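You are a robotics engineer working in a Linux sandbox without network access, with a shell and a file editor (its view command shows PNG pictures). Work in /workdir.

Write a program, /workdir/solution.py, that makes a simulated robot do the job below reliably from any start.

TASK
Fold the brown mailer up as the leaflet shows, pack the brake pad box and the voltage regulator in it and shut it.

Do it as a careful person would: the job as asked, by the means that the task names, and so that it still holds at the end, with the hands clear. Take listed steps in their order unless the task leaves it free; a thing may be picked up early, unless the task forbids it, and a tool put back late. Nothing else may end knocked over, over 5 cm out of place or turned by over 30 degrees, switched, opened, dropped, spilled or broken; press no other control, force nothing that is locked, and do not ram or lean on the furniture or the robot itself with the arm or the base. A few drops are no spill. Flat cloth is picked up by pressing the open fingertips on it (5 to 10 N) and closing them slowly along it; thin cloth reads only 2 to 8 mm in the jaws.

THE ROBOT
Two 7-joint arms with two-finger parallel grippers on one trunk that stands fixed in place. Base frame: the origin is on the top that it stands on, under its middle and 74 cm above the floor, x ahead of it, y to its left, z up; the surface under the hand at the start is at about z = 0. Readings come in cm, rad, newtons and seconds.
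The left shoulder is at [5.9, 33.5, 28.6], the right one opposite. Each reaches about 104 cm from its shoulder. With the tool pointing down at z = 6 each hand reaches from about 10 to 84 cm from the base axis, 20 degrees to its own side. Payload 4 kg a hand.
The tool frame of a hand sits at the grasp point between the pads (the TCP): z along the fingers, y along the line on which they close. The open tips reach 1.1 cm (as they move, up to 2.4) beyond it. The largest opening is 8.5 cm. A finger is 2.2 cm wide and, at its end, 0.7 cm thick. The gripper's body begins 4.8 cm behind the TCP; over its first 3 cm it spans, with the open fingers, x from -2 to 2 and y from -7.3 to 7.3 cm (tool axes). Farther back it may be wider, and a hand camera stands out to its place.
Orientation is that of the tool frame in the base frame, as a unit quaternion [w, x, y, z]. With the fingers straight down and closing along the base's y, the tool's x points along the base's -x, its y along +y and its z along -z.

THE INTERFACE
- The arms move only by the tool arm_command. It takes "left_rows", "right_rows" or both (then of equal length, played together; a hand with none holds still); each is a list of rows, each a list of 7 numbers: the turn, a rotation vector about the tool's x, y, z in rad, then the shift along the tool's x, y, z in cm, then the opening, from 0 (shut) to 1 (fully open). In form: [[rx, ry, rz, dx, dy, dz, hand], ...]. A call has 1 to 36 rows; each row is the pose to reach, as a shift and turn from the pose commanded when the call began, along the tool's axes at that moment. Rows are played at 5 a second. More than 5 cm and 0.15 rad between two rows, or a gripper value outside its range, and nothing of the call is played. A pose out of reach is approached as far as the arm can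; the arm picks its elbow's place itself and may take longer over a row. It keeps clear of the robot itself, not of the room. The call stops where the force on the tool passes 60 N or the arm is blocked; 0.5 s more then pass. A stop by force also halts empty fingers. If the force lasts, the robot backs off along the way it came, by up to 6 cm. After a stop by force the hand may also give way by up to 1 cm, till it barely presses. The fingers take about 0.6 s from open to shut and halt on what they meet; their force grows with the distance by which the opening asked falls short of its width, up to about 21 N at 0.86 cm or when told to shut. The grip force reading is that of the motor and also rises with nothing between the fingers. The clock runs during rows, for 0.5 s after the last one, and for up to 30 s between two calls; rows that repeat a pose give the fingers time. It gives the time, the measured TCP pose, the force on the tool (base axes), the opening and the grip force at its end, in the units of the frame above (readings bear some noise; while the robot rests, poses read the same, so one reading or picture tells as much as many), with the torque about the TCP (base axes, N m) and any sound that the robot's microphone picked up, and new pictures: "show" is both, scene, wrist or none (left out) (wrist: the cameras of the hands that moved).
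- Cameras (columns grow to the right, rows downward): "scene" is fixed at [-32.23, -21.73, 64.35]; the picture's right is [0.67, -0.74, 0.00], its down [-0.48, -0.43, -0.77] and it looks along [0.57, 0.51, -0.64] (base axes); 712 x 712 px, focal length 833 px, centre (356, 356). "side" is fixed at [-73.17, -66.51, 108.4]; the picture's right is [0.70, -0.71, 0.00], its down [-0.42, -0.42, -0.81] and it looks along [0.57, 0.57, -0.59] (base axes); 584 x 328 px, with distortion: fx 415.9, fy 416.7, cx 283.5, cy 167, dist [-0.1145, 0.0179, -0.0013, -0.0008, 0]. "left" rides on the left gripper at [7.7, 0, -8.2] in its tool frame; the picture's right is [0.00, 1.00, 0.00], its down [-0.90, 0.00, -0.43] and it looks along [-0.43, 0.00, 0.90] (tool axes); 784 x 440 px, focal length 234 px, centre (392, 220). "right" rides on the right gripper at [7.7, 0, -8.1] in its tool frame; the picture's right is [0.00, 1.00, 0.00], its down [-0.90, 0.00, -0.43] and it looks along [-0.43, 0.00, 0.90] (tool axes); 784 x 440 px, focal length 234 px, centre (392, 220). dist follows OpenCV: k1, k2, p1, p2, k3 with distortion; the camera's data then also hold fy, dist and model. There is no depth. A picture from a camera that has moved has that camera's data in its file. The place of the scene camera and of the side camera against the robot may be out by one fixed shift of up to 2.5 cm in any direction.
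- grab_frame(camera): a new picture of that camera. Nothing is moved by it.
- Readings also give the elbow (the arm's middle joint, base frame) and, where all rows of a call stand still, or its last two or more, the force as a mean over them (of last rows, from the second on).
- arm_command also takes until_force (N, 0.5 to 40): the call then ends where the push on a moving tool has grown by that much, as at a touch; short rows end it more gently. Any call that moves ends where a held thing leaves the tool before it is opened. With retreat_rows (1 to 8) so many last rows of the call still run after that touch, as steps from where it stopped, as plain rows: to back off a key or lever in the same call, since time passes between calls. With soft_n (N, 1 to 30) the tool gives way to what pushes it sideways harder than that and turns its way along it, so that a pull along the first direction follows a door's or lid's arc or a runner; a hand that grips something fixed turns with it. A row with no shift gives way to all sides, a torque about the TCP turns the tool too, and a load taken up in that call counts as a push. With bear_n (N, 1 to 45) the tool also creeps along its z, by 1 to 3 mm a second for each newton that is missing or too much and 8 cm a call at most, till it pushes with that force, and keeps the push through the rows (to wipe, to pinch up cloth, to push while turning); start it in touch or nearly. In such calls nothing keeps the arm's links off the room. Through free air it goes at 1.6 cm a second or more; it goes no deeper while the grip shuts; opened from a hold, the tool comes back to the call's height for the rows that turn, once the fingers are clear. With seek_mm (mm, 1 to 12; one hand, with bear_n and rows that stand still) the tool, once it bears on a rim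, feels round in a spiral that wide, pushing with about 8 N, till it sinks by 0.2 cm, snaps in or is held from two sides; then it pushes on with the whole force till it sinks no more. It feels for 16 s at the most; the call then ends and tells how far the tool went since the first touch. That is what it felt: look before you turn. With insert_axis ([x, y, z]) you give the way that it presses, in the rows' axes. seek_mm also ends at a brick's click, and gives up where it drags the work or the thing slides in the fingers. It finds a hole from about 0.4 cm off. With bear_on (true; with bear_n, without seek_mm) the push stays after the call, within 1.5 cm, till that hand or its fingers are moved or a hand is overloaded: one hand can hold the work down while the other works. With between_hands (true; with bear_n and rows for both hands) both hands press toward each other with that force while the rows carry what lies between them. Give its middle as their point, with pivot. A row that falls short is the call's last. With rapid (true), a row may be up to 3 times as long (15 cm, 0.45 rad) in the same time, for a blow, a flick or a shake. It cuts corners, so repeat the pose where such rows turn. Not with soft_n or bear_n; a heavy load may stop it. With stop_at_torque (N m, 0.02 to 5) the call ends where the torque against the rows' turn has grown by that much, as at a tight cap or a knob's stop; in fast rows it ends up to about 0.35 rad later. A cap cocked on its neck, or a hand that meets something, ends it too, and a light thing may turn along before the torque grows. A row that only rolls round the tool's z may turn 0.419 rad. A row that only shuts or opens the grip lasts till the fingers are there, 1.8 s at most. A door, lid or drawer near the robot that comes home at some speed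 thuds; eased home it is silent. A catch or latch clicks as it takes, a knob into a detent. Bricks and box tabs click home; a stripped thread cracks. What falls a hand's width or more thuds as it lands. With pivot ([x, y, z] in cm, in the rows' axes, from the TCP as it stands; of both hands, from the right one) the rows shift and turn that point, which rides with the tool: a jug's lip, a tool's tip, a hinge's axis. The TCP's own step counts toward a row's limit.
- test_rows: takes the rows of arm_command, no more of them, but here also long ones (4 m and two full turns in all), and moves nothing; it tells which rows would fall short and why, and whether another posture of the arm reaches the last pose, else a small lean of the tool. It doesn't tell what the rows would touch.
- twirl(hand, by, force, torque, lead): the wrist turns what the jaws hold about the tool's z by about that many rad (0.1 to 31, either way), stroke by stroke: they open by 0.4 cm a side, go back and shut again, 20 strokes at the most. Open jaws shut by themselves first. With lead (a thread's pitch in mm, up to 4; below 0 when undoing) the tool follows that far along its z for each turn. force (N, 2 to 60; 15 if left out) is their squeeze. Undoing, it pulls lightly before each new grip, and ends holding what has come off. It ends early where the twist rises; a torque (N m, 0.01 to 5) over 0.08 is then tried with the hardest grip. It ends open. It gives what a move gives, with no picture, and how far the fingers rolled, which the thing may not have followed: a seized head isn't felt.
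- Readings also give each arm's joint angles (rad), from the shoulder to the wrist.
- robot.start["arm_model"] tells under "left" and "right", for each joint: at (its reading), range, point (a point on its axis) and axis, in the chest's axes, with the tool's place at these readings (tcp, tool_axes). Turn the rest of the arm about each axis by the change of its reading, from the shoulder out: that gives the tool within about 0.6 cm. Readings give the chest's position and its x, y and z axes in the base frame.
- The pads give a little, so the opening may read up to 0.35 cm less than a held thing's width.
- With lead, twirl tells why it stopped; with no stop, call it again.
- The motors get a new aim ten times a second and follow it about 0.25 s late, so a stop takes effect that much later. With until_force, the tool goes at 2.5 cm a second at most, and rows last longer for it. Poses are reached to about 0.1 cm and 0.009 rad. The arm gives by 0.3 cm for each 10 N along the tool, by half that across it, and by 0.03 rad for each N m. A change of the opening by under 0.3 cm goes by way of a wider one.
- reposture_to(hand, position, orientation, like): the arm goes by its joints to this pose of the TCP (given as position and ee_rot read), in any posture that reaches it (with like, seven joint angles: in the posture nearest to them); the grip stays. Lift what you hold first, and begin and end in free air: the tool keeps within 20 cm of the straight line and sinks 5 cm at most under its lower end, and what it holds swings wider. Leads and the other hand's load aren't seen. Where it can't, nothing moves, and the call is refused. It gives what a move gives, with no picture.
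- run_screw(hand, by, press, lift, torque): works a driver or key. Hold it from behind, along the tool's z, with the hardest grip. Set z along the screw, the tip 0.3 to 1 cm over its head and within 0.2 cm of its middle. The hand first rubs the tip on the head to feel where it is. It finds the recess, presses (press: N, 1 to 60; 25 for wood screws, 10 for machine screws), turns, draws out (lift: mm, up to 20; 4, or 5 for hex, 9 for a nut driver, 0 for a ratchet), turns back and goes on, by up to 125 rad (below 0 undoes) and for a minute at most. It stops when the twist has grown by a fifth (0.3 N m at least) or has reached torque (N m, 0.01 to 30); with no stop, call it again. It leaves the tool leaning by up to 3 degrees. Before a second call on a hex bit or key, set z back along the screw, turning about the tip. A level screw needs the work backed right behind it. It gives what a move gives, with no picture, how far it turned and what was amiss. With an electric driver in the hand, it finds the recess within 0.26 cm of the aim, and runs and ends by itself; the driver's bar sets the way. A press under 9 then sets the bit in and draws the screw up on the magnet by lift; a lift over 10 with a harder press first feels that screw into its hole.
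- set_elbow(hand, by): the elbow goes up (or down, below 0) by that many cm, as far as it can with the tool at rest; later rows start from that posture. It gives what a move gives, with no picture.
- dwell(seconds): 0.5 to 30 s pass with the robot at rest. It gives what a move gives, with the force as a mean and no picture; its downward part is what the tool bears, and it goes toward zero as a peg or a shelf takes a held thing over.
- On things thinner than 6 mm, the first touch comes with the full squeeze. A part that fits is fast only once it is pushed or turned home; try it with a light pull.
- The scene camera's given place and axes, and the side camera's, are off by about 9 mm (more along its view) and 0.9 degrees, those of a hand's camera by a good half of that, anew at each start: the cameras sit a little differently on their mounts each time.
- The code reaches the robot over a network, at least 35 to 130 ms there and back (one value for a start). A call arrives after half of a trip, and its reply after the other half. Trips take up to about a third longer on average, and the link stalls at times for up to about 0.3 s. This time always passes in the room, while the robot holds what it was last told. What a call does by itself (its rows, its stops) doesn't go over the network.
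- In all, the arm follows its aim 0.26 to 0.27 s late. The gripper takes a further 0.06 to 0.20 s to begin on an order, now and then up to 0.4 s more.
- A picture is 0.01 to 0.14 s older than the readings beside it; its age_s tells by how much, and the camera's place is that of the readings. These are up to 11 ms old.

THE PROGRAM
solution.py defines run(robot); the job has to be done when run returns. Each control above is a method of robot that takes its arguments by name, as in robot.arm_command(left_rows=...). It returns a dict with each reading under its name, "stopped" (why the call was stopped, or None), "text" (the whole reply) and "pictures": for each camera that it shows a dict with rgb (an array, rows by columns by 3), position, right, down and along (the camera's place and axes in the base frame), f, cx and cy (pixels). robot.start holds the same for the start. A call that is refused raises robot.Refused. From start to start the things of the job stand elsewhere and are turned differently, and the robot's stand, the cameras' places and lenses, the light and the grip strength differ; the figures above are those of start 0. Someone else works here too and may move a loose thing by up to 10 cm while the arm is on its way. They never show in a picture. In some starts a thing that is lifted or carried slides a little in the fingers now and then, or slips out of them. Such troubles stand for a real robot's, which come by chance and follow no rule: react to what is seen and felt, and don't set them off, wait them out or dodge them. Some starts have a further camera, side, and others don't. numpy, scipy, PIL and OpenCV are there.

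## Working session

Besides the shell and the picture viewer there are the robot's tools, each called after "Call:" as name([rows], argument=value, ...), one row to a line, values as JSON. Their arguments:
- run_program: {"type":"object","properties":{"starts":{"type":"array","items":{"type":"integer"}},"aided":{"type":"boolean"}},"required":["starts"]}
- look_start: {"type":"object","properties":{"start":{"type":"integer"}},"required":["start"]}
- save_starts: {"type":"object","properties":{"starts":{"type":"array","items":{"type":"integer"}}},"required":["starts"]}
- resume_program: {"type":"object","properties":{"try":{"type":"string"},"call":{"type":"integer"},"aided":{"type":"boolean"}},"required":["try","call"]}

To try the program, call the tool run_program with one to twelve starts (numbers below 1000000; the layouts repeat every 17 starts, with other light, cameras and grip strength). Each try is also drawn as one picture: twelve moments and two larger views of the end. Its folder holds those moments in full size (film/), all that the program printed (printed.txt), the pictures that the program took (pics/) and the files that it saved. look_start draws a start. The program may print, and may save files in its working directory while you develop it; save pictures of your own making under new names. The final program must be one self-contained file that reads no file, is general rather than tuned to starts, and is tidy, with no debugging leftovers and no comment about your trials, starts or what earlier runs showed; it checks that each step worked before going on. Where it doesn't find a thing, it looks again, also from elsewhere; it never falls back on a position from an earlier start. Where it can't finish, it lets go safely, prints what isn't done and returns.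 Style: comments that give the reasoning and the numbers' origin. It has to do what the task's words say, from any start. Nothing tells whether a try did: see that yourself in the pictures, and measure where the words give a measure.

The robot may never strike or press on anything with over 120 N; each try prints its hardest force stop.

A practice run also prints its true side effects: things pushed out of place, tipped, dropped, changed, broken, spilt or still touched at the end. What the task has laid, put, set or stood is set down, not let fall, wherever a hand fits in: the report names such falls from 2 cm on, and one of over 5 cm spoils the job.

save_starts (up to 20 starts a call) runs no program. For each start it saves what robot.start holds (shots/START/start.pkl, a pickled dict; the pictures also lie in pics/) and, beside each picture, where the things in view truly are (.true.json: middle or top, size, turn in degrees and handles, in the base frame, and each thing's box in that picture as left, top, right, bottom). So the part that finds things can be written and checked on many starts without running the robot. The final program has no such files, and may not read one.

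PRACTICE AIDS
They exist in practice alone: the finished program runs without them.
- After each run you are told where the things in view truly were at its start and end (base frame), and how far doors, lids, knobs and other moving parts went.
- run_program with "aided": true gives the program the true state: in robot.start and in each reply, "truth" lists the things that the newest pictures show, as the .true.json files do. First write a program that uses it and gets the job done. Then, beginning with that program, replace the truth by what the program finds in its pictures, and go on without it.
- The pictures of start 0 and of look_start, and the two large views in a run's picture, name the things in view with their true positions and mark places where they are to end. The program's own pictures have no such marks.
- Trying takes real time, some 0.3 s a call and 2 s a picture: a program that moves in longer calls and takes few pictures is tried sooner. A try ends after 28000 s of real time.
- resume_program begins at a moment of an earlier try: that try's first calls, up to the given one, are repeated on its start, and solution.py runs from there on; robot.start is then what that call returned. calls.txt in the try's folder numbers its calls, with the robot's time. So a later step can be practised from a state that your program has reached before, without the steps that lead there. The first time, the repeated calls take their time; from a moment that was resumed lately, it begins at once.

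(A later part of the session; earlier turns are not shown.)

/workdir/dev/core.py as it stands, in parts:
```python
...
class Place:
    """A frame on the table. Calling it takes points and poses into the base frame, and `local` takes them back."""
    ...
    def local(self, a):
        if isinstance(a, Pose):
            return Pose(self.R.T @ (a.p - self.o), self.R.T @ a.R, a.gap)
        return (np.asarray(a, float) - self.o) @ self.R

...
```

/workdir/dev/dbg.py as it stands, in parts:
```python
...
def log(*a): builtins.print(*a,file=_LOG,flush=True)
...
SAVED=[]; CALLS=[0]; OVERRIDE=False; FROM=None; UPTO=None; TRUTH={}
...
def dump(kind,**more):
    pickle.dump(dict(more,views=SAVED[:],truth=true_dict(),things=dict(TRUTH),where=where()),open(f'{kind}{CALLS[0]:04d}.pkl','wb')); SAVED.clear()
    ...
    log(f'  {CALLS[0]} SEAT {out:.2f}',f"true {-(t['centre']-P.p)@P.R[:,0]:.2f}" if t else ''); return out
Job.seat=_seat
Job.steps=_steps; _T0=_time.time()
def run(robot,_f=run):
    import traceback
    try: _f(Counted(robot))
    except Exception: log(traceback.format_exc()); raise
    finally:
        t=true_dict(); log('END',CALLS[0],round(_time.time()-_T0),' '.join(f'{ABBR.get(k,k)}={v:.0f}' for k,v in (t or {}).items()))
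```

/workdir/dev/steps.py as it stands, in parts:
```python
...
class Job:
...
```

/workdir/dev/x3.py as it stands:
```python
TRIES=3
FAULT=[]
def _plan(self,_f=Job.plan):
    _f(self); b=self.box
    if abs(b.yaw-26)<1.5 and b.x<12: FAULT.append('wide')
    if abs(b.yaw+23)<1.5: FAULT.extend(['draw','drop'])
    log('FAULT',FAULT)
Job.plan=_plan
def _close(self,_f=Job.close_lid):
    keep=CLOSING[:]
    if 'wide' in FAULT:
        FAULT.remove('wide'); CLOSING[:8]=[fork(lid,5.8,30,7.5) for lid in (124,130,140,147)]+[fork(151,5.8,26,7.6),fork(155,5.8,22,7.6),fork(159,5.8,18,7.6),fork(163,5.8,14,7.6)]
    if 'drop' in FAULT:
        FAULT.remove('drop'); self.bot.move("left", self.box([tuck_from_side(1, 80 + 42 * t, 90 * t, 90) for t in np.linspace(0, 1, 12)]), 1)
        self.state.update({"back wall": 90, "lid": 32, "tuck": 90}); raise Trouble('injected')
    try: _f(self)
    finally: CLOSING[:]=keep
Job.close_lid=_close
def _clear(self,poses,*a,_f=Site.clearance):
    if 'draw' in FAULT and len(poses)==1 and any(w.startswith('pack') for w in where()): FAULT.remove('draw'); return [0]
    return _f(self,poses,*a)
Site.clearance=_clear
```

```bash
cd /workdir/dev; cat >> x3.py <<'E'
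def _aside(self,item,*a,_f=Job.set_aside):
    if 'clear' in FAULT and item.name.startswith('volt'):
        FAULT.remove('clear'); keep=item.spot; item.spot=Place(31.5,-7.6,0)
        try: _f(self,item,*a)
        finally: item.spot=item.place=keep
    else: _f(self,item,*a)
Job.set_aside=_aside
E
python3 - <<'E'
s=open('x3.py').read()
s=s.replace("    log('FAULT'","    if abs(b.yaw-11)<1.5 and abs(b.y-12.9)<.6: FAULT.append('clear')\n    log('FAULT'"); open('x3.py','w').write(s)
s=open('dbg.py').read()
s=s.replace("Job.seat=_seat\n","""Job.seat=_seat
FOUND=[]
def find_item(*a,_f=find_item): FOUND[:]=_f(*a); return tuple(FOUND)
def _below(self,item,hand,_f=Job.still_below):
    SAVED.clear(); out=_f(self,item,hand); dump('below',name=item.name,before=vars(item.place)); t=TRUTH.get(item.name)
    log(f'  {CALLS[0]} BELOW {out} {FOUND[0]:.2f} {item.place.local(FOUND[1].o)[:2].round(2)}',f"true {item.place.local(t['centre'])[:2].round(2)}" if t else ''); return out
Job.still_below=_below
"""); open('dbg.py','w').write(s)
E
./B x3.py; (python3 mock.py 061_start51 | grep -v 'catch_edge\|lift_edge\|table\|IK 0\.' | cut -c1-200 > /tmp/m51 &  python3 mock.py 061_start53 | grep -v 'catch_edge\|lift_edge\|table\|IK 0\.' | sed -n '1p;/right front ear/,/left side wall/p'| cut -c1-300 > /tmp/m53; wait); cat /tmp/m51 /tmp/m53; python3 t6.py '061_start[123]*' 061_start50 '060_start4[2-8]'
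```

```text
(8 16 15) {'lifting': '(11 18 0)', 'doubling': '(28 18 0)', 'front': '(28 18 0)', 'right ears': '(28 18 0)', 'left ears': '(28 18 0)', 'left wall': '(28 18 0)', 'right wall': '(28 18 0)', 'shutting': 
-- set the brake pad box aside
-- set the voltage regulator aside
-- fold up the back wall
92 raise_flap:462<catch_tuck:471<back_wall:518 | hands -0.62 link/block
93 catch_tuck:474<back_wall:518 | hands -0.74 link/block
94 catch_tuck:477<back_wall:518 | hands -0.31 link/block
-- fold up the front wall
191 front_wall:574 | hands 0.87 link/link
192 front_wall:576 | hands -1.59 link/link
193 front_wall:577 | hands -1.59 link/link
194 front_wall:578 | hands 1.37 vision/link
-- fold in the right front ear
200 double_over:587<ear:602 | hands 1.22 vision/camera
201 double_over:589<ear:602 | hands 1.22 vision/camera
-- fold in the right back ear
-- fold in the left front ear
-- fold in the left back ear
-- roll over the left side wall
-- roll over the right side wall
-- pack the brake pad box
-- pack the voltage regulator
-- shut the lid
448 close_lid:678<shut:716 | left robot 0.72 camera/base[22. 26. 15.]
455 close_lid:686<shut:716 | left robot 1.18 camera/base[21. 26. 13.]
456 close_lid:687<shut:716 | left robot 1.48 camera/base[21. 27. 13.]
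458 close_lid:689<shut:716 | hands 1.24 link/link
459 close_lid:691<shut:716 | hands 1.28 link/link; right robot 1.65 forearm/mast[22. 19.  9.]
466 park:350<close_lid:696<shut:716 | right IK -0.08 [ 1.3  0.1  0.7  1.7  3.1 -1.3  0.4][ 33. -10.  32.]
467 park:350<travel:388<views_from:61 | right IK -0.67 [ 1.2  0.1  0.5  1.7  3.1 -1.3  0.4][ 33. -10.  32.]
calls 484 time 1359
(16 54 5) {'lifting': '(20 36 55)', 'doubling': '(32 36 5)', 'front': '(34 30 10)', 'right ears': '(30 36 0)', 'left ears': '(30 36 0)', 'left wall': '(30 36 0)', 'right wall': '(33 34 -10)', 'shutting': '(30 28 -15)', 'brake pad box': '(30 28 -15)', 'voltage regulator': '(30 28 -15)'} (30 29 98)r(5
-- fold in the right front ear
215 park:350<release:354<slide_to:400 | left IK -0.11 [-1.1  0.2 -0.6  1.9  0.1  1.1  3.1][35. 54. 24.]
-- fold in the right back ear
-- fold in the left front ear
-- fold in the left back ear
-- roll over the left side wall
42 (10 17 26) (10 17 26) 0 | (11 18 0) (28 18 0) (24 19 0) 0 (32 -1 85)r(34 -22 0)r (31 38 -52)l(34 -12 0)r 3 24 14 461
43 (13 15 -0) (8 14 -0) 0 | (11 18 0) (28 18 0) (24 19 0) 0 (31 -4 -25)r(34 -22 0)r (25 40 -47)l(34 -12 0)r 3 25 14 365
44 (12 16 17) (8 15 17) 0 | (11 18 0) (28 18 0) (24 19 0) 0 (30 -3 85)r(34 -22 0)r (25 42 49)l(34 -12 0)r 3 27 14 172
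45 (14 16 25) (10 15 25) 0 | (11 18 0) (28 18 0) (24 19 0) 0 (34 -12 97)r(34 -22 0)r (26 38 170)l(34 -12 0)r 3 17 14 586
46 (12 17 -23) (10 17 -23) 0 | (11 18 0) (28 18 0) (24 19 0) 0 (29 -4 29)r(34 -22 0)r (34 36 81)l(34 -12 0)r 3 25 14 422
47 (9 18 10) (9 18 10) 0 | (11 18 0) (28 18 0) (24 19 0) 0 (34 -3 -90)r(34 -22 0)r (27 36 -18)l(34 -12 0)r 3 24 14 152
48 (6 16 -8) (6 16 -8) 0 | (11 18 0) (28 18 0) (24 19 0) 0 (30 0 14)r(34 -22 0)r (21 41 147)l(34 -12 0)r 3 29 14 441
19 (16 54 5) (10 53 5) 1 | (20 36 55) (32 34 5) (34 30 10) (30 36 0) (33 32 -10) (30 27 -10) (30 29 -10) 1 (30 29 98)r(50 10 0)r (29 73 155)l(42 71 160)l 36 40 157 32
2 (16 54 5) (11 52 5) 1 | (20 36 50) (32 34 5) (35 32 5) (30 36 0) (33 32 -10) (30 27 -10) (30 29 -10) 1 (30 29 98)r(50 10 0)r (29 73 155)l(41 71 155)l 36 40 134 30
36 (16 54 5) (10 51 5) 1 | (20 36 55) (32 36 5) (35 30 5) (30 36 0) (33 34 -10) (28 29 -15) 1 (30 29 98)r(50 10 0)r (29 73 155)l(42 71 160)l 35 40 89 33
50 (8 16 14) (8 16 14) 0 | (11 18 0) (28 18 0) (24 19 0) 0 (27 -2 12)r(34 -22 0)r (22 37 -36)l(34 -12 0)r 3 28 14 537
```

Call:
run_program(starts=[59,64,66,67,68,69,70,76,78,79,80,87], aided=true)

```text
start 59: the program ran to its end; ended at 1286 s after 471 calls; force stops 0; side effects: none; picture: runs/062_start59/film.png
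truly, at the start (base frame, cm): brown mailer middle [9.8, 16.9, 0.2], turned -64.0 degrees; brake pad box middle [31.9, -1.0, 0.9], turned 85.0 degrees; brown mailer inside top [10.1, 17.1, 0.3], turned -64.0 degrees; voltage regulator middle [30.6, 38.1, 0.9], turned -52.0 degrees; mailer leaflet middle [51.5, 20.9, 13.3], turned -81.0 degrees; brown mailer right lid wing middle [28.9, 15.2, 0.2], turned to 0.0 degrees (shut 90.0, open 0.0); brown mailer right back ear middle [21.8, 10.9, 0.2], turned to 0.0 degrees (shut 90.0, open 0.0); red plug middle [23.2, -11.4, 0.7], turned -90.0 degrees; brown mailer right inner wall middle [18.1, 0.0, 0.2], turned to -0.0 degrees (shut 90.0, open 0.0); brown mailer right wall top middle [16.6, 3.0, 0.2], turned to -0.0 degrees (shut 90.0, open 0.0); red plug middle [23.2, -16.6, 0.7], turned -90.0 degrees; brown mailer right outer wall middle [15.1, 6.2, 0.2], turned to -0.0 degrees (shut 90.0, open 0.0); blue plug middle [23.2, -19.9, 0.7], turned -90.0 degrees; brown mailer lid middle [24.5, 24.2, 0.2], turned to -0.0 degrees (shut 90.0, open 0.0); brown mailer tuck flap middle [31.5, 27.7, 0.2], turned to -0.0 degrees (shut 90.0, open 0.0); brown mailer back wall middle [17.2, 20.6, 0.2], turned to -0.0 degrees (shut 90.0, open 0.0)
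truly, at the end (base frame, cm): brown mailer middle [24.9, 19.5, 0.2], turned -90.0 degrees; brake pad box middle [25.1, 23.4, 1.2], turned 179.0 degrees; voltage regulator middle [25.7, 16.1, 1.2], turned 0.0 degrees; red plug middle [23.2, -11.4, 0.7], turned -90.0 degrees; brown mailer left lid wing middle [24.7, 27.0, 7.7], turned to 96.4 degrees (shut 90.0, open 0.0); red plug middle [23.2, -16.6, 0.7], turned -90.0 degrees; brown mailer left wall top middle [25.0, 28.1, 6.4], turned to 93.0 degrees (shut 90.0, open 0.0); brown mailer right lid wing middle [24.6, 12.0, 7.7], turned to 94.7 degrees (shut 90.0, open 0.0); brown mailer right wall top middle [24.8, 11.0, 6.4], turned to 92.4 degrees (shut 90.0, open 0.0); blue plug middle [23.2, -19.9, 0.7], turned -90.0 degrees; brown mailer left outer wall middle [25.0, 28.4, 3.3], turned to 89.6 degrees (shut 90.0, open 0.0); blue plug middle [23.2, -25.1, 0.7], turned -90.0 degrees; brown mailer left inner wall middle [25.0, 27.7, 3.4], turned to 86.4 degrees (shut 90.0, open 0.0); brown mailer right outer wall middle [24.8, 10.7, 3.3], turned to 89.6 degrees (shut 90.0, open 0.0); brown mailer right inner wall middle [24.8, 11.4, 3.4], turned to 86.9 degrees (shut 90.0, open 0.0); brown mailer left front ear middle [22.1, 28.1, 3.2], turned to 89.5 degrees (shut 90.0, open 0.0)
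truly, parts that move: brown mailer right lid wing turns from 90 (shut) to 0 (open) degrees: 0 at the start, -0.5 to 172 on the way, 94.7 at the end; brown mailer right back ear turns from 90 (shut) to 0 (open) degrees: 0 at the start, -59 to 172 on the way, 89.4 at the end; brown mailer right inner wall turns from 90 (shut) to 0 (open) degrees: -0 at the start, -0 to 106.4 on the way, 86.9 at the end; brown mailer right wall top turns from 90 (shut) to 0 (open) degrees: -0 at the start, -0 to 94.5 on the way, 92.4 at the end; brown mailer right outer wall turns from 90 (shut) to 0 (open) degrees: -0 at the start, -0 to 90.7 on the way, 89.6 at the end; brown mailer lid turns from 90 (shut) to 0 (open) degrees: -0 at the start, -48 to 86.7 on the way, 51.5 at the end; brown mailer tuck flap turns from 90 (shut) to 0 (open) degrees: -0 at the start, -30.1 to 89 on the way, 41.7 at the end; brown mailer back wall turns from 90 (shut) to 0 (open) degrees: -0 at the start, -0.1 to 158.4 on the way, 90.5 at the end
Trying to shut the lid: the lid has sprung open
Trying to shut the lid: the left arm does not reach its pose
Trying to shut the lid: the left arm does not reach its pose
Not done: shut the lid

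start 64: the program ran to its end; ended at 1210 s after 451 calls; force stops 0; side effects: none; picture: runs/062_start64/film.png
truly, at the start (base frame, cm): brown mailer middle [8.6, 17.5, 0.2], turned -80.0 degrees; brake pad box middle [34.3, -3.4, 0.9], turned -90.0 degrees; brown mailer inside top [9.0, 17.6, 0.3], turned -80.0 degrees; voltage regulator middle [26.8, 35.6, 0.9], turned -18.0 degrees; mailer leaflet middle [52.9, 17.0, 13.3], turned -95.0 degrees; brown mailer right lid wing middle [26.5, 10.5, 0.2], turned to 0.0 degrees (shut 90.0, open 0.0); brown mailer tuck flap middle [32.5, 21.7, 0.2], turned to -0.0 degrees (shut 90.0, open 0.0); brown mailer right back ear middle [18.5, 8.3, 0.2], turned to 0.0 degrees (shut 90.0, open 0.0); brown mailer lid middle [24.8, 20.4, 0.2], turned to -0.0 degrees (shut 90.0, open 0.0); red plug middle [23.2, -11.4, 0.7], turned -90.0 degrees; brown mailer back wall middle [16.8, 19.0, 0.2], turned to -0.0 degrees (shut 90.0, open 0.0); red plug middle [23.2, -16.6, 0.7], turned -90.0 degrees; brown mailer right wall top middle [11.3, 2.3, 0.2], turned to -0.0 degrees (shut 90.0, open 0.0); brown mailer right inner wall middle [11.9, -1.1, 0.2], turned to -0.0 degrees (shut 90.0, open 0.0); brown mailer right outer wall middle [10.7, 5.7, 0.2], turned to -0.0 degrees (shut 90.0, open 0.0); brown mailer left lid wing middle [23.1, 30.2, 0.2], turned to 0.0 degrees (shut 90.0, open 0.0)
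truly, at the end (base frame, cm): brown mailer middle [24.4, 19.0, 0.2], turned -91.0 degrees; brake pad box middle [24.8, 22.7, 1.2], turned -1.0 degrees; brown mailer inside top [24.8, 19.0, 0.3], turned -91.0 degrees; voltage regulator middle [25.5, 15.5, 1.2], turned -1.0 degrees; red plug middle [23.2, -11.4, 0.7], turned -90.0 degrees; red plug middle [23.2, -16.6, 0.7], turned -90.0 degrees; brown mailer right wall top middle [24.2, 10.5, 6.4], turned to 92.1 degrees (shut 90.0, open 0.0); blue plug middle [23.2, -19.9, 0.7], turned -90.0 degrees; brown mailer left wall top middle [24.5, 27.5, 6.4], turned to 93.4 degrees (shut 90.0, open 0.0); brown mailer right back ear middle [27.1, 10.5, 3.1], turned to 89.5 degrees (shut 90.0, open 0.0); brown mailer right outer wall middle [24.2, 10.2, 3.3], turned to 89.6 degrees (shut 90.0, open 0.0); blue plug middle [23.2, -25.1, 0.7], turned -90.0 degrees; brown mailer left back ear middle [27.4, 27.5, 3.1], turned to 89.5 degrees (shut 90.0, open 0.0); brown mailer right lid wing middle [24.4, 11.5, 3.9], turned to 94.0 degrees (shut 90.0, open 0.0); brown mailer left outer wall middle [24.5, 27.9, 3.3], turned to 89.6 degrees (shut 90.0, open 0.0); brown mailer left lid wing middle [24.7, 26.6, 3.9], turned to 93.9 degrees (shut 90.0, open 0.0)
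truly, parts that move: brown mailer right lid wing turns from 90 (shut) to 0 (open) degrees: 0 at the start, 0 to 172 on the way, 94 at the end; brown mailer tuck flap turns from 90 (shut) to 0 (open) degrees: -0 at the start, -27.3 to 109.8 on the way, 88.1 at the end; brown mailer right back ear turns from 90 (shut) to 0 (open) degrees: 0 at the start, -55.4 to 172 on the way, 89.5 at the end; brown mailer lid turns from 90 (shut) to 0 (open) degrees: -0 at the start, -45.3 to 91.5 on the way, 91.4 at the end; brown mailer back wall turns from 90 (shut) to 0 (open) degrees: -0 at the start, -0.1 to 157.5 on the way, 91.2 at the end; brown mailer right wall top turns from 90 (shut) to 0 (open) degrees: -0 at the start, -0 to 94 on the way, 92.1 at the end; brown mailer right inner wall turns from 90 (shut) to 0 (open) degrees: -0 at the start, -0 to 108 on the way, 87.3 at the end; brown mailer right outer wall turns from 90 (shut) to 0 (open) degrees: -0 at the start, -0 to 90.7 on the way, 89.6 at the end
The mailer is folded, packed and shut.

start 66: the program ran to its end; ended at 1221 s after 441 calls; force stops 0; side effects: none; picture: runs/062_start66/film.png
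truly, at the start (base frame, cm): brown mailer middle [10.2, 15.8, 0.2], turned -82.0 degrees; brake pad box middle [23.7, -4.9, 0.9], turned -17.0 degrees; brown mailer inside top [10.6, 15.9, 0.3], turned -82.0 degrees; voltage regulator middle [20.6, 40.4, 0.9], turned -83.0 degrees; mailer leaflet middle [48.5, 14.5, 13.3], turned -92.0 degrees; brown mailer right lid wing middle [27.8, 8.2, 0.2], turned to 0.0 degrees (shut 90.0, open 0.0); brown mailer tuck flap middle [34.1, 19.2, 0.2], turned to -0.0 degrees (shut 90.0, open 0.0); brown mailer lid middle [26.5, 18.1, 0.2], turned to -0.0 degrees (shut 90.0, open 0.0); brown mailer right back ear middle [19.7, 6.3, 0.2], turned to 0.0 degrees (shut 90.0, open 0.0); brown mailer back wall middle [18.4, 17.0, 0.2], turned to -0.0 degrees (shut 90.0, open 0.0); red plug middle [23.2, -11.4, 0.7], turned -90.0 degrees; brown mailer left lid wing middle [25.0, 28.0, 0.2], turned to 0.0 degrees (shut 90.0, open 0.0); brown mailer right outer wall middle [11.8, 3.9, 0.2], turned to -0.0 degrees (shut 90.0, open 0.0); brown mailer right wall top middle [12.3, 0.5, 0.2], turned to -0.0 degrees (shut 90.0, open 0.0); brown mailer right inner wall middle [12.8, -2.9, 0.2], turned to -0.0 degrees (shut 90.0, open 0.0); red plug middle [23.2, -16.6, 0.7], turned -90.0 degrees
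truly, at the end (base frame, cm): brown mailer middle [24.5, 19.0, 0.2], turned -91.0 degrees; brake pad box middle [25.0, 22.5, 1.2], turned -1.0 degrees; brown mailer inside top [24.9, 19.0, 0.3], turned -91.0 degrees; voltage regulator middle [24.7, 15.6, 1.2], turned 177.0 degrees; red plug middle [23.2, -11.4, 0.7], turned -90.0 degrees; red plug middle [23.2, -16.6, 0.7], turned -90.0 degrees; brown mailer right wall top middle [24.4, 10.5, 6.4], turned to 93.3 degrees (shut 90.0, open 0.0); brown mailer left wall top middle [24.6, 27.5, 6.4], turned to 94.2 degrees (shut 90.0, open 0.0); blue plug middle [23.2, -19.9, 0.7], turned -90.0 degrees; brown mailer right back ear middle [27.2, 10.4, 3.1], turned to 89.5 degrees (shut 90.0, open 0.0); brown mailer right outer wall middle [24.4, 10.1, 3.3], turned to 89.6 degrees (shut 90.0, open 0.0); brown mailer left back ear middle [27.5, 27.5, 3.1], turned to 89.5 degrees (shut 90.0, open 0.0); blue plug middle [23.2, -25.1, 0.7], turned -90.0 degrees; brown mailer left outer wall middle [24.6, 27.8, 3.3], turned to 89.6 degrees (shut 90.0, open 0.0); brown mailer right lid wing middle [24.6, 11.7, 4.0], turned to 101.3 degrees (shut 90.0, open 0.0); brown mailer left inner wall middle [24.6, 27.1, 3.3], turned to 85.2 degrees (shut 90.0, open 0.0)
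truly, parts that move: brown mailer right lid wing turns from 90 (shut) to 0 (open) degrees: 0 at the start, -0.3 to 172 on the way, 101.3 at the end; brown mailer tuck flap turns from 90 (shut) to 0 (open) degrees: -0 at the start, -29.1 to 109.3 on the way, 88 at the end; brown mailer lid turns from 90 (shut) to 0 (open) degrees: -0 at the start, -45.5 to 91.5 on the way, 91.4 at the end; brown mailer right back ear turns from 90 (shut) to 0 (open) degrees: 0 at the start, -58.2 to 172 on the way, 89.5 at the end; brown mailer back wall turns from 90 (shut) to 0 (open) degrees: -0 at the start, -0.1 to 158.2 on the way, 91.2 at the end; brown mailer left lid wing turns from 90 (shut) to 0 (open) degrees: 0 at the start, -0.3 to 172 on the way, 101.1 at the end; brown mailer right outer wall turns from 90 (shut) to 0 (open) degrees: -0 at the start, -0 to 90.7 on the way, 89.6 at the end; brown mailer right wall top turns from 90 (shut) to 0 (open) degrees: -0 at the start, -0 to 94.8 on the way, 93.3 at the end
The mailer is folded, packed and shut.

start 67: the program ran to its end; ended at 1237 s after 445 calls; force stops 0; side effects: none; picture: runs/062_start67/film.png
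truly, at the start (base frame, cm): brown mailer middle [8.2, 15.8, 0.2], turned -76.0 degrees; brake pad box middle [27.3, -1.5, 0.9], turned 12.0 degrees; brown mailer inside top [8.6, 15.9, 0.3], turned -76.0 degrees; voltage regulator middle [22.3, 37.2, 0.9], turned -36.0 degrees; mailer leaflet middle [48.5, 21.8, 13.3], turned -87.0 degrees; brown mailer right lid wing middle [26.6, 10.1, 0.2], turned to 0.0 degrees (shut 90.0, open 0.0); red plug middle [23.2, -11.4, 0.7], turned -90.0 degrees; brown mailer right back ear middle [18.7, 7.4, 0.2], turned to 0.0 degrees (shut 90.0, open 0.0); brown mailer tuck flap middle [31.7, 21.7, 0.2], turned to -0.0 degrees (shut 90.0, open 0.0); brown mailer lid middle [24.1, 19.8, 0.2], turned to -0.0 degrees (shut 90.0, open 0.0); red plug middle [23.2, -16.6, 0.7], turned -90.0 degrees; brown mailer right inner wall middle [12.8, -2.5, 0.2], turned to -0.0 degrees (shut 90.0, open 0.0); brown mailer right wall top middle [12.0, 0.8, 0.2], turned to -0.0 degrees (shut 90.0, open 0.0); blue plug middle [23.2, -19.9, 0.7], turned -90.0 degrees; brown mailer back wall middle [16.3, 17.8, 0.2], turned to -0.0 degrees (shut 90.0, open 0.0); brown mailer right outer wall middle [11.1, 4.2, 0.2], turned to -0.0 degrees (shut 90.0, open 0.0)
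truly, at the end (base frame, cm): brown mailer middle [24.6, 19.6, 0.2], turned -89.0 degrees; brake pad box middle [25.0, 22.9, 1.2], turned 1.0 degrees; brown mailer inside top [25.0, 19.6, 0.3], turned -89.0 degrees; voltage regulator middle [25.5, 15.9, 1.2], turned 1.0 degrees; red plug middle [23.2, -11.4, 0.7], turned -90.0 degrees; red plug middle [23.2, -16.6, 0.7], turned -90.0 degrees; brown mailer left wall top middle [24.4, 28.1, 6.4], turned to 93.6 degrees (shut 90.0, open 0.0); brown mailer right wall top middle [24.7, 11.1, 6.4], turned to 93.2 degrees (shut 90.0, open 0.0); blue plug middle [23.2, -19.9, 0.7], turned -90.0 degrees; brown mailer left back ear middle [27.3, 28.1, 3.1], turned to 89.5 degrees (shut 90.0, open 0.0); brown mailer left outer wall middle [24.4, 28.4, 3.3], turned to 89.6 degrees (shut 90.0, open 0.0); blue plug middle [23.2, -25.1, 0.7], turned -90.0 degrees; brown mailer right back ear middle [27.5, 11.1, 3.1], turned to 89.5 degrees (shut 90.0, open 0.0); brown mailer left lid wing middle [24.6, 27.1, 3.9], turned to 93.6 degrees (shut 90.0, open 0.0); brown mailer right outer wall middle [24.7, 10.7, 3.3], turned to 89.6 degrees (shut 90.0, open 0.0); brown mailer left inner wall middle [24.5, 27.7, 3.3], turned to 85.7 degrees (shut 90.0, open 0.0)
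truly, parts that move: brown mailer right lid wing turns from 90 (shut) to 0 (open) degrees: 0 at the start, -0.3 to 172 on the way, 94.6 at the end; brown mailer right back ear turns from 90 (shut) to 0 (open) degrees: 0 at the start, -63.1 to 172 on the way, 89.5 at the end; brown mailer tuck flap turns from 90 (shut) to 0 (open) degrees: -0 at the start, -28.7 to 110.5 on the way, 88 at the end; brown mailer lid turns from 90 (shut) to 0 (open) degrees: -0 at the start, -47.4 to 91.5 on the way, 91.4 at the end; brown mailer right inner wall turns from 90 (shut) to 0 (open) degrees: -0 at the start, -0 to 108.4 on the way, 86.1 at the end; brown mailer right wall top turns from 90 (shut) to 0 (open) degrees: -0 at the start, -0 to 94.4 on the way, 93.2 at the end; brown mailer back wall turns from 90 (shut) to 0 (open) degrees: -0 at the start, -0.1 to 159.5 on the way, 91.2 at the end; brown mailer right outer wall turns from 90 (shut) to 0 (open) degrees: -0 at the start, -0 to 90.7 on the way, 89.6 at the end
The mailer is folded, packed and shut.

start 68: the program ran to its end; ended at 1536 s after 548 calls; force stops 0; side effects: none; picture: runs/062_start68/film.png
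truly, at the start (base frame, cm): brown mailer middle [7.5, 16.0, 0.2], turned -75.0 degrees; brake pad box middle [31.9, 4.4, 0.9], turned 8.0 degrees; brown mailer inside top [7.9, 16.1, 0.3], turned -75.0 degrees; voltage regulator middle [26.4, 46.7, 0.9], turned -15.0 degrees; mailer leaflet middle [49.9, 19.5, 13.3], turned -88.0 degrees; red plug middle [23.2, -6.4, 0.7], turned -90.0 degrees; brown mailer right lid wing middle [26.0, 10.5, 0.2], turned to 0.0 degrees (shut 90.0, open 0.0); red plug middle [23.2, -11.6, 0.7], turned -90.0 degrees; blue plug middle [23.2, -14.9, 0.7], turned -90.0 degrees; brown mailer right back ear middle [18.1, 7.7, 0.2], turned to 0.0 degrees (shut 90.0, open 0.0); brown mailer tuck flap middle [30.9, 22.2, 0.2], turned to -0.0 degrees (shut 90.0, open 0.0); blue plug middle [23.2, -20.1, 0.7], turned -90.0 degrees; brown mailer lid middle [23.4, 20.2, 0.2], turned to -0.0 degrees (shut 90.0, open 0.0); brown mailer right inner wall middle [12.3, -2.2, 0.2], turned to -0.0 degrees (shut 90.0, open 0.0); brown mailer right wall top middle [11.5, 1.0, 0.2], turned to -0.0 degrees (shut 90.0, open 0.0); brown mailer right outer wall middle [10.6, 4.4, 0.2], turned to -0.0 degrees (shut 90.0, open 0.0)
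truly, at the end (base frame, cm): brown mailer middle [24.2, 19.0, 0.2], turned -90.0 degrees; brake pad box middle [24.4, 22.5, 1.2], turned 0.0 degrees; brown mailer inside top [24.6, 19.0, 0.3], turned -90.0 degrees; voltage regulator middle [25.0, 15.6, 1.2], turned 0.0 degrees; red plug middle [23.2, -11.6, 0.7], turned -90.0 degrees; red plug middle [23.2, -6.4, 0.7], turned -89.0 degrees; blue plug middle [23.2, -14.9, 0.7], turned -90.0 degrees; brown mailer right wall top middle [24.2, 10.5, 6.4], turned to 92.8 degrees (shut 90.0, open 0.0); brown mailer left wall top middle [24.2, 27.5, 6.4], turned to 93.3 degrees (shut 90.0, open 0.0); blue plug middle [23.2, -20.1, 0.7], turned -90.0 degrees; brown mailer right back ear middle [27.0, 10.5, 3.1], turned to 89.5 degrees (shut 90.0, open 0.0); brown mailer left back ear middle [27.0, 27.5, 3.1], turned to 89.5 degrees (shut 90.0, open 0.0); brown mailer right outer wall middle [24.2, 10.2, 3.3], turned to 89.6 degrees (shut 90.0, open 0.0); brown mailer left outer wall middle [24.2, 27.9, 3.3], turned to 89.6 degrees (shut 90.0, open 0.0); brown mailer right inner wall middle [24.2, 10.9, 3.4], turned to 86.6 degrees (shut 90.0, open 0.0); brown mailer right lid wing middle [24.3, 11.8, 4.0], turned to 101.4 degrees (shut 90.0, open 0.0)
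truly, parts that move: brown mailer right lid wing turns from 90 (shut) to 0 (open) degrees: 0 at the start, 0 to 172 on the way, 101.4 at the end; brown mailer right back ear turns from 90 (shut) to 0 (open) degrees: 0 at the start, -64.1 to 172 on the way, 89.5 at the end; brown mailer tuck flap turns from 90 (shut) to 0 (open) degrees: -0 at the start, -28.4 to 109.6 on the way, 88 at the end; brown mailer lid turns from 90 (shut) to 0 (open) degrees: -0 at the start, -47.6 to 91.5 on the way, 91.4 at the end; brown mailer right inner wall turns from 90 (shut) to 0 (open) degrees: -0 at the start, -0.1 to 110 on the way, 86.6 at the end; brown mailer right wall top turns from 90 (shut) to 0 (open) degrees: -0 at the start, -0 to 93.4 on the way, 92.8 at the end; brown mailer right outer wall turns from 90 (shut) to 0 (open) degrees: -0 at the start, -0 to 90.7 on the way, 89.6 at the end; brown mailer left lid wing turns from 90 (shut) to 0 (open) degrees: 0 at the start, 0 to 172 on the way, 101.5 at the end
Trying to roll over the left side wall: the left side wall's tab did not click home
Trying to roll over the right side wall: the right side wall's tab did not click home
The mailer is folded, packed and shut.

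start 69: the program ran to its end; ended at 1309 s after 493 calls; force stops 0; side effects: none; picture: runs/062_start69/film.png
truly, at the start (base frame, cm): brown mailer middle [14.2, 12.8, 0.2], turned -79.0 degrees; brake pad box middle [28.9, -4.5, 0.9], turned -26.0 degrees; brown mailer inside top [14.6, 12.8, 0.3], turned -79.0 degrees; voltage regulator middle [32.1, 38.9, 0.9], turned 150.0 degrees; mailer leaflet middle [51.7, 19.7, 13.3], turned -90.0 degrees; brown mailer right lid wing middle [32.3, 6.0, 0.2], turned to 0.0 degrees (shut 90.0, open 0.0); brown mailer tuck flap middle [38.0, 17.3, 0.2], turned to -0.0 degrees (shut 90.0, open 0.0); brown mailer lid middle [30.4, 15.8, 0.2], turned to -0.0 degrees (shut 90.0, open 0.0); brown mailer right back ear middle [24.3, 3.7, 0.2], turned to 0.0 degrees (shut 90.0, open 0.0); brown mailer back wall middle [22.4, 14.3, 0.2], turned to -0.0 degrees (shut 90.0, open 0.0); brown mailer left lid wing middle [28.5, 25.7, 0.2], turned to 0.0 degrees (shut 90.0, open 0.0); brown mailer right outer wall middle [16.5, 1.0, 0.2], turned to -0.0 degrees (shut 90.0, open 0.0); brown mailer right wall top middle [17.1, -2.4, 0.2], turned to -0.0 degrees (shut 90.0, open 0.0); red plug middle [23.2, -11.4, 0.7], turned -90.0 degrees; brown mailer right inner wall middle [17.8, -5.8, 0.2], turned to -0.0 degrees (shut 90.0, open 0.0); brown mailer left back ear middle [20.3, 24.9, 0.2], turned to 0.0 degrees (shut 90.0, open 0.0)
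truly, at the end (base frame, cm): brown mailer middle [24.8, 19.2, 0.2], turned -89.0 degrees; brake pad box middle [25.2, 22.7, 1.2], turned 2.0 degrees; brown mailer inside top [25.2, 19.2, 0.3], turned -89.0 degrees; voltage regulator middle [24.8, 15.7, 1.2], turned -179.0 degrees; red plug middle [23.2, -11.4, 0.7], turned -90.0 degrees; red plug middle [23.2, -16.6, 0.7], turned -90.0 degrees; brown mailer right wall top middle [24.9, 10.7, 6.4], turned to 93.3 degrees (shut 90.0, open 0.0); brown mailer left wall top middle [24.7, 27.7, 6.4], turned to 93.5 degrees (shut 90.0, open 0.0); blue plug middle [23.2, -19.9, 0.7], turned -90.0 degrees; brown mailer left back ear middle [27.5, 27.7, 3.1], turned to 89.5 degrees (shut 90.0, open 0.0); blue plug middle [23.2, -25.1, 0.7], turned -90.0 degrees; brown mailer right back ear middle [27.7, 10.7, 3.1], turned to 89.5 degrees (shut 90.0, open 0.0); brown mailer right outer wall middle [24.9, 10.3, 3.3], turned to 89.6 degrees (shut 90.0, open 0.0); brown mailer left outer wall middle [24.7, 28.0, 3.3], turned to 89.6 degrees (shut 90.0, open 0.0); brown mailer right inner wall middle [24.9, 11.1, 3.3], turned to 86.1 degrees (shut 90.0, open 0.0); brown mailer right lid wing middle [25.0, 12.0, 4.0], turned to 101.4 degrees (shut 90.0, open 0.0)
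truly, parts that move: brown mailer right lid wing turns from 90 (shut) to 0 (open) degrees: 0 at the start, -0.6 to 172 on the way, 101.4 at the end; brown mailer tuck flap turns from 90 (shut) to 0 (open) degrees: -0 at the start, -28.5 to 108.2 on the way, 88 at the end; brown mailer lid turns from 90 (shut) to 0 (open) degrees: -0 at the start, -48.3 to 91.5 on the way, 91.4 at the end; brown mailer right back ear turns from 90 (shut) to 0 (open) degrees: 0 at the start, -65.3 to 172 on the way, 89.5 at the end; brown mailer back wall turns from 90 (shut) to 0 (open) degrees: -0 at the start, -0.1 to 160.3 on the way, 91.2 at the end; brown mailer left lid wing turns from 90 (shut) to 0 (open) degrees: 0 at the start, 0 to 172 on the way, 101.1 at the end; brown mailer right outer wall turns from 90 (shut) to 0 (open) degrees: -0 at the start, -0 to 90.7 on the way, 89.6 at the end; brown mailer right wall top turns from 90 (shut) to 0 (open) degrees: -0 at the start, -0 to 96.2 on the way, 93.3 at the end
Trying to roll over the right side wall: something lies at the edge of the right outer wall
The mailer is folded, packed and shut.

start 70: the program ran to its end; ended at 1458 s after 515 calls; force stops 0; side effects: none; picture: runs/062_start70/film.png
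truly, at the start (base frame, cm): brown mailer middle [16.2, 53.8, 0.2], turned -85.0 degrees; brake pad box middle [30.5, 28.6, 0.9], turned 98.0 degrees; brown mailer inside top [16.6, 53.8, 0.3], turned -85.0 degrees; voltage regulator middle [29.0, 73.3, 0.9], turned 155.0 degrees; blue plug middle [23.2, 4.9, 0.7], turned -90.0 degrees; wiring chart middle [42.4, -22.0, 13.3], turned -90.0 degrees; blue plug middle [23.2, 10.1, 0.7], turned -90.0 degrees; red plug middle [23.2, 13.4, 0.7], turned -90.0 degrees; brown mailer left inner wall middle [14.6, 72.6, 0.2], turned to -0.0 degrees (shut 90.0, open 0.0); brown mailer left wall top middle [14.9, 69.2, 0.2], turned to -0.0 degrees (shut 90.0, open 0.0); red plug middle [23.2, 18.6, 0.7], turned -90.0 degrees; brown mailer left front ear middle [7.2, 63.8, 0.2], turned to -0.0 degrees (shut 90.0, open 0.0); brown mailer left outer wall middle [15.2, 65.7, 0.2], turned to -0.0 degrees (shut 90.0, open 0.0); blue lead middle [11.5, 7.5, 0.3]; brown mailer left back ear middle [23.4, 65.2, 0.2], turned to 0.0 degrees (shut 90.0, open 0.0); red lead middle [11.4, 16.0, 0.3]
truly, at the end (base frame, cm): brown mailer middle [29.8, 28.1, 0.2], turned -104.0 degrees; brake pad box middle [30.6, 31.2, 1.2], turned -14.0 degrees; brown mailer inside top [30.2, 28.0, 0.3], turned -104.0 degrees; voltage regulator middle [28.4, 24.7, 1.2], turned 166.0 degrees; brown mailer right wall top middle [27.7, 19.8, 6.4], turned to 91.7 degrees (shut 90.0, open 0.0); brown mailer right back ear middle [30.5, 19.2, 3.1], turned to 89.5 degrees (shut 90.0, open 0.0); brown mailer right lid wing middle [28.2, 21.0, 4.0], turned to 101.3 degrees (shut 90.0, open 0.0); brown mailer right outer wall middle [27.7, 19.5, 3.3], turned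 to 89.6 degrees (shut 90.0, open 0.0); brown mailer right inner wall middle [27.8, 20.2, 3.4], turned to 87.6 degrees (shut 90.0, open 0.0); brown mailer right front ear middle [24.6, 20.6, 3.4], turned to 89.5 degrees (shut 90.0, open 0.0); brown mailer lid middle [29.9, 28.1, 6.2], turned to 91.4 degrees (shut 90.0, open 0.0); blue plug middle [23.2, 10.1, 0.7], turned -90.0 degrees; blue plug middle [23.2, 4.9, 0.7], turned -90.0 degrees; red plug middle [23.0, 13.9, 0.7], turned -87.0 degrees; red plug middle [23.1, 17.9, 0.7], turned -95.0 degrees; brown mailer back wall middle [34.8, 26.9, 3.3], turned to 91.2 degrees (shut 90.0, open 0.0)
truly, parts that move: brown mailer left inner wall turns from 90 (shut) to 0 (open) degrees: -0 at the start, -0 to 109.7 on the way, 86.8 at the end; brown mailer left wall top turns from 90 (shut) to 0 (open) degrees: -0 at the start, -0 to 96.4 on the way, 92.5 at the end; brown mailer left front ear turns from 90 (shut) to 0 (open) degrees: -0 at the start, -76.8 to 172 on the way, 89.5 at the end; brown mailer left outer wall turns from 90 (shut) to 0 (open) degrees: -0 at the start, -0 to 90.7 on the way, 89.6 at the end; brown mailer left back ear turns from 90 (shut) to 0 (open) degrees: 0 at the start, -45.8 to 172 on the way, 89.5 at the end; brown mailer right lid wing turns from 90 (shut) to 0 (open) degrees: 0 at the start, -1.7 to 172 on the way, 101.3 at the end; brown mailer lid turns from 90 (shut) to 0 (open) degrees: -0 at the start, -38.9 to 91.5 on the way, 91.4 at the end; brown mailer right back ear turns from 90 (shut) to 0 (open) degrees: 0 at the start, -45.8 to 172 on the way, 89.5 at the end
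The mailer is folded, packed and shut.

start 76: the program ran to its end; ended at 1303 s after 480 calls; force stops 0; side effects: none; picture: runs/062_start76/film.png
truly, at the start (base frame, cm): brown mailer middle [9.8, 16.9, 0.2], turned -64.0 degrees; brake pad box middle [31.9, -1.0, 0.9], turned 85.0 degrees; brown mailer inside top [10.1, 17.1, 0.3], turned -64.0 degrees; voltage regulator middle [30.6, 38.1, 0.9], turned -52.0 degrees; mailer leaflet middle [51.5, 20.9, 13.3], turned -81.0 degrees; brown mailer right lid wing middle [28.9, 15.2, 0.2], turned to 0.0 degrees (shut 90.0, open 0.0); brown mailer right back ear middle [21.8, 10.9, 0.2], turned to 0.0 degrees (shut 90.0, open 0.0); red plug middle [23.2, -11.4, 0.7], turned -90.0 degrees; brown mailer right inner wall middle [18.1, 0.0, 0.2], turned to -0.0 degrees (shut 90.0, open 0.0); brown mailer tuck flap middle [31.5, 27.7, 0.2], turned to -0.0 degrees (shut 90.0, open 0.0); brown mailer right wall top middle [16.6, 3.0, 0.2], turned to -0.0 degrees (shut 90.0, open 0.0); brown mailer right outer wall middle [15.1, 6.2, 0.2], turned to -0.0 degrees (shut 90.0, open 0.0); brown mailer left lid wing middle [20.0, 33.2, 0.2], turned to 0.0 degrees (shut 90.0, open 0.0); red plug middle [23.2, -16.6, 0.7], turned -90.0 degrees; brown mailer lid middle [24.5, 24.2, 0.2], turned to -0.0 degrees (shut 90.0, open 0.0); blue plug middle [23.2, -19.9, 0.7], turned -90.0 degrees
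truly, at the end (base frame, cm): brown mailer middle [24.4, 19.2, 0.2], turned -91.0 degrees; brake pad box middle [24.6, 22.9, 1.2], turned -179.0 degrees; brown mailer inside top [24.8, 19.2, 0.3], turned -91.0 degrees; voltage regulator middle [25.7, 15.7, 1.2], turned 0.0 degrees; red plug middle [23.2, -11.4, 0.7], turned -90.0 degrees; red plug middle [23.2, -16.6, 0.7], turned -90.0 degrees; brown mailer right lid wing middle [24.0, 11.9, 7.8], turned to 101.3 degrees (shut 90.0, open 0.0); brown mailer right wall top middle [24.3, 10.7, 6.4], turned to 92.6 degrees (shut 90.0, open 0.0); brown mailer left lid wing middle [24.2, 26.4, 7.8], turned to 101.1 degrees (shut 90.0, open 0.0); brown mailer left wall top middle [24.5, 27.7, 6.4], turned to 92.8 degrees (shut 90.0, open 0.0); blue plug middle [23.2, -19.9, 0.7], turned -90.0 degrees; brown mailer right back ear middle [27.1, 10.6, 3.1], turned to 89.5 degrees (shut 90.0, open 0.0); brown mailer left back ear middle [27.3, 27.7, 3.1], turned to 89.5 degrees (shut 90.0, open 0.0); brown mailer right outer wall middle [24.3, 10.3, 3.3], turned to 89.6 degrees (shut 90.0, open 0.0); blue plug middle [23.2, -25.1, 0.7], turned -90.0 degrees; brown mailer left outer wall middle [24.5, 28.0, 3.3], turned to 89.6 degrees (shut 90.0, open 0.0)
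truly, parts that move: brown mailer right lid wing turns from 90 (shut) to 0 (open) degrees: 0 at the start, -0.2 to 172 on the way, 101.3 at the end; brown mailer right back ear turns from 90 (shut) to 0 (open) degrees: 0 at the start, -58.1 to 172 on the way, 89.5 at the end; brown mailer right inner wall turns from 90 (shut) to 0 (open) degrees: -0 at the start, -0 to 109.4 on the way, 86.7 at the end; brown mailer tuck flap turns from 90 (shut) to 0 (open) degrees: -0 at the start, -28 to 89.5 on the way, 41.9 at the end; brown mailer right wall top turns from 90 (shut) to 0 (open) degrees: -0 at the start, -0 to 96.3 on the way, 92.6 at the end; brown mailer right outer wall turns from 90 (shut) to 0 (open) degrees: -0 at the start, -0 to 90.7 on the way, 89.6 at the end; brown mailer left lid wing turns from 90 (shut) to 0 (open) degrees: 0 at the start, 0 to 172 on the way, 101.1 at the end; brown mailer lid turns from 90 (shut) to 0 (open) degrees: -0 at the start, -47.2 to 86.1 on the way, 50.5 at the end
Trying to shut the lid: the lid has sprung open
Trying to shut the lid: the left arm does not reach its pose
Trying to shut the lid: the left arm does not reach its pose
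Not done: shut the lid

start 78: the program ran to its end; ended at 1222 s after 453 calls; force stops 0; side effects: none; picture: runs/062_start78/film.png
truly, at the start (base frame, cm): brown mailer middle [11.7, 16.3, 0.2], turned -73.0 degrees; brake pad box middle [29.8, -2.8, 0.9], turned 85.0 degrees; brown mailer inside top [12.1, 16.4, 0.3], turned -73.0 degrees; voltage regulator middle [25.0, 42.4, 0.9], turned 49.0 degrees; mailer leaflet middle [49.5, 18.0, 13.3], turned -82.0 degrees; brown mailer right lid wing middle [30.4, 11.6, 0.2], turned to 0.0 degrees (shut 90.0, open 0.0); brown mailer right back ear middle [22.7, 8.5, 0.2], turned to 0.0 degrees (shut 90.0, open 0.0); brown mailer tuck flap middle [34.9, 23.5, 0.2], turned to -0.0 degrees (shut 90.0, open 0.0); brown mailer lid middle [27.4, 21.2, 0.2], turned to -0.0 degrees (shut 90.0, open 0.0); red plug middle [23.2, -11.4, 0.7], turned -90.0 degrees; brown mailer right inner wall middle [17.3, -1.7, 0.2], turned to -0.0 degrees (shut 90.0, open 0.0); brown mailer right wall top middle [16.3, 1.5, 0.2], turned to -0.0 degrees (shut 90.0, open 0.0); brown mailer right outer wall middle [15.3, 4.9, 0.2], turned to -0.0 degrees (shut 90.0, open 0.0); brown mailer back wall middle [19.7, 18.8, 0.2], turned to -0.0 degrees (shut 90.0, open 0.0); red plug middle [23.2, -16.6, 0.7], turned -90.0 degrees; brown mailer left lid wing middle [24.5, 30.7, 0.2], turned to 0.0 degrees (shut 90.0, open 0.0)
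truly, at the end (base frame, cm): brown mailer middle [24.5, 18.9, 0.2], turned -91.0 degrees; brake pad box middle [24.5, 23.0, 1.2], turned -179.0 degrees; brown mailer inside top [24.9, 18.9, 0.3], turned -91.0 degrees; voltage regulator middle [25.6, 15.6, 1.2], turned -1.0 degrees; red plug middle [23.2, -11.4, 0.7], turned -90.0 degrees; brown mailer right wall top middle [24.5, 10.3, 6.4], turned to 91.4 degrees (shut 90.0, open 0.0); red plug middle [23.2, -16.6, 0.7], turned -90.0 degrees; brown mailer left wall top middle [24.6, 27.4, 6.4], turned to 93.1 degrees (shut 90.0, open 0.0); blue plug middle [23.2, -19.9, 0.7], turned -90.0 degrees; brown mailer right back ear middle [27.3, 10.3, 3.1], turned to 89.5 degrees (shut 90.0, open 0.0); brown mailer right outer wall middle [24.5, 10.0, 3.3], turned to 89.6 degrees (shut 90.0, open 0.0); brown mailer left back ear middle [27.4, 27.3, 3.1], turned to 89.5 degrees (shut 90.0, open 0.0); brown mailer right inner wall middle [24.5, 10.7, 3.4], turned to 88.0 degrees (shut 90.0, open 0.0); brown mailer right lid wing middle [24.6, 11.6, 4.0], turned to 101.3 degrees (shut 90.0, open 0.0); brown mailer left outer wall middle [24.6, 27.7, 3.3], turned to 89.6 degrees (shut 90.0, open 0.0); blue plug middle [23.2, -25.1, 0.7], turned -90.0 degrees
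truly, parts that move: brown mailer right lid wing turns from 90 (shut) to 0 (open) degrees: 0 at the start, -0.2 to 172 on the way, 101.3 at the end; brown mailer right back ear turns from 90 (shut) to 0 (open) degrees: 0 at the start, -54.9 to 172 on the way, 89.5 at the end; brown mailer tuck flap turns from 90 (shut) to 0 (open) degrees: -0 at the start, -31.1 to 112.3 on the way, 88 at the end; brown mailer lid turns from 90 (shut) to 0 (open) degrees: -0 at the start, -40.9 to 91.5 on the way, 91.4 at the end; brown mailer right inner wall turns from 90 (shut) to 0 (open) degrees: -0 at the start, -0 to 109.4 on the way, 88 at the end; brown mailer right wall top turns from 90 (shut) to 0 (open) degrees: -0 at the start, -0 to 93.4 on the way, 91.4 at the end; brown mailer right outer wall turns from 90 (shut) to 0 (open) degrees: -0 at the start, -0 to 90.7 on the way, 89.6 at the end; brown mailer back wall turns from 90 (shut) to 0 (open) degrees: -0 at the start, -0.1 to 157.7 on the way, 91.2 at the end
The mailer is folded, packed and shut.

start 79: the program ran to its end; ended at 1308 s after 475 calls; force stops 0; side effects: none; picture: runs/062_start79/film.png
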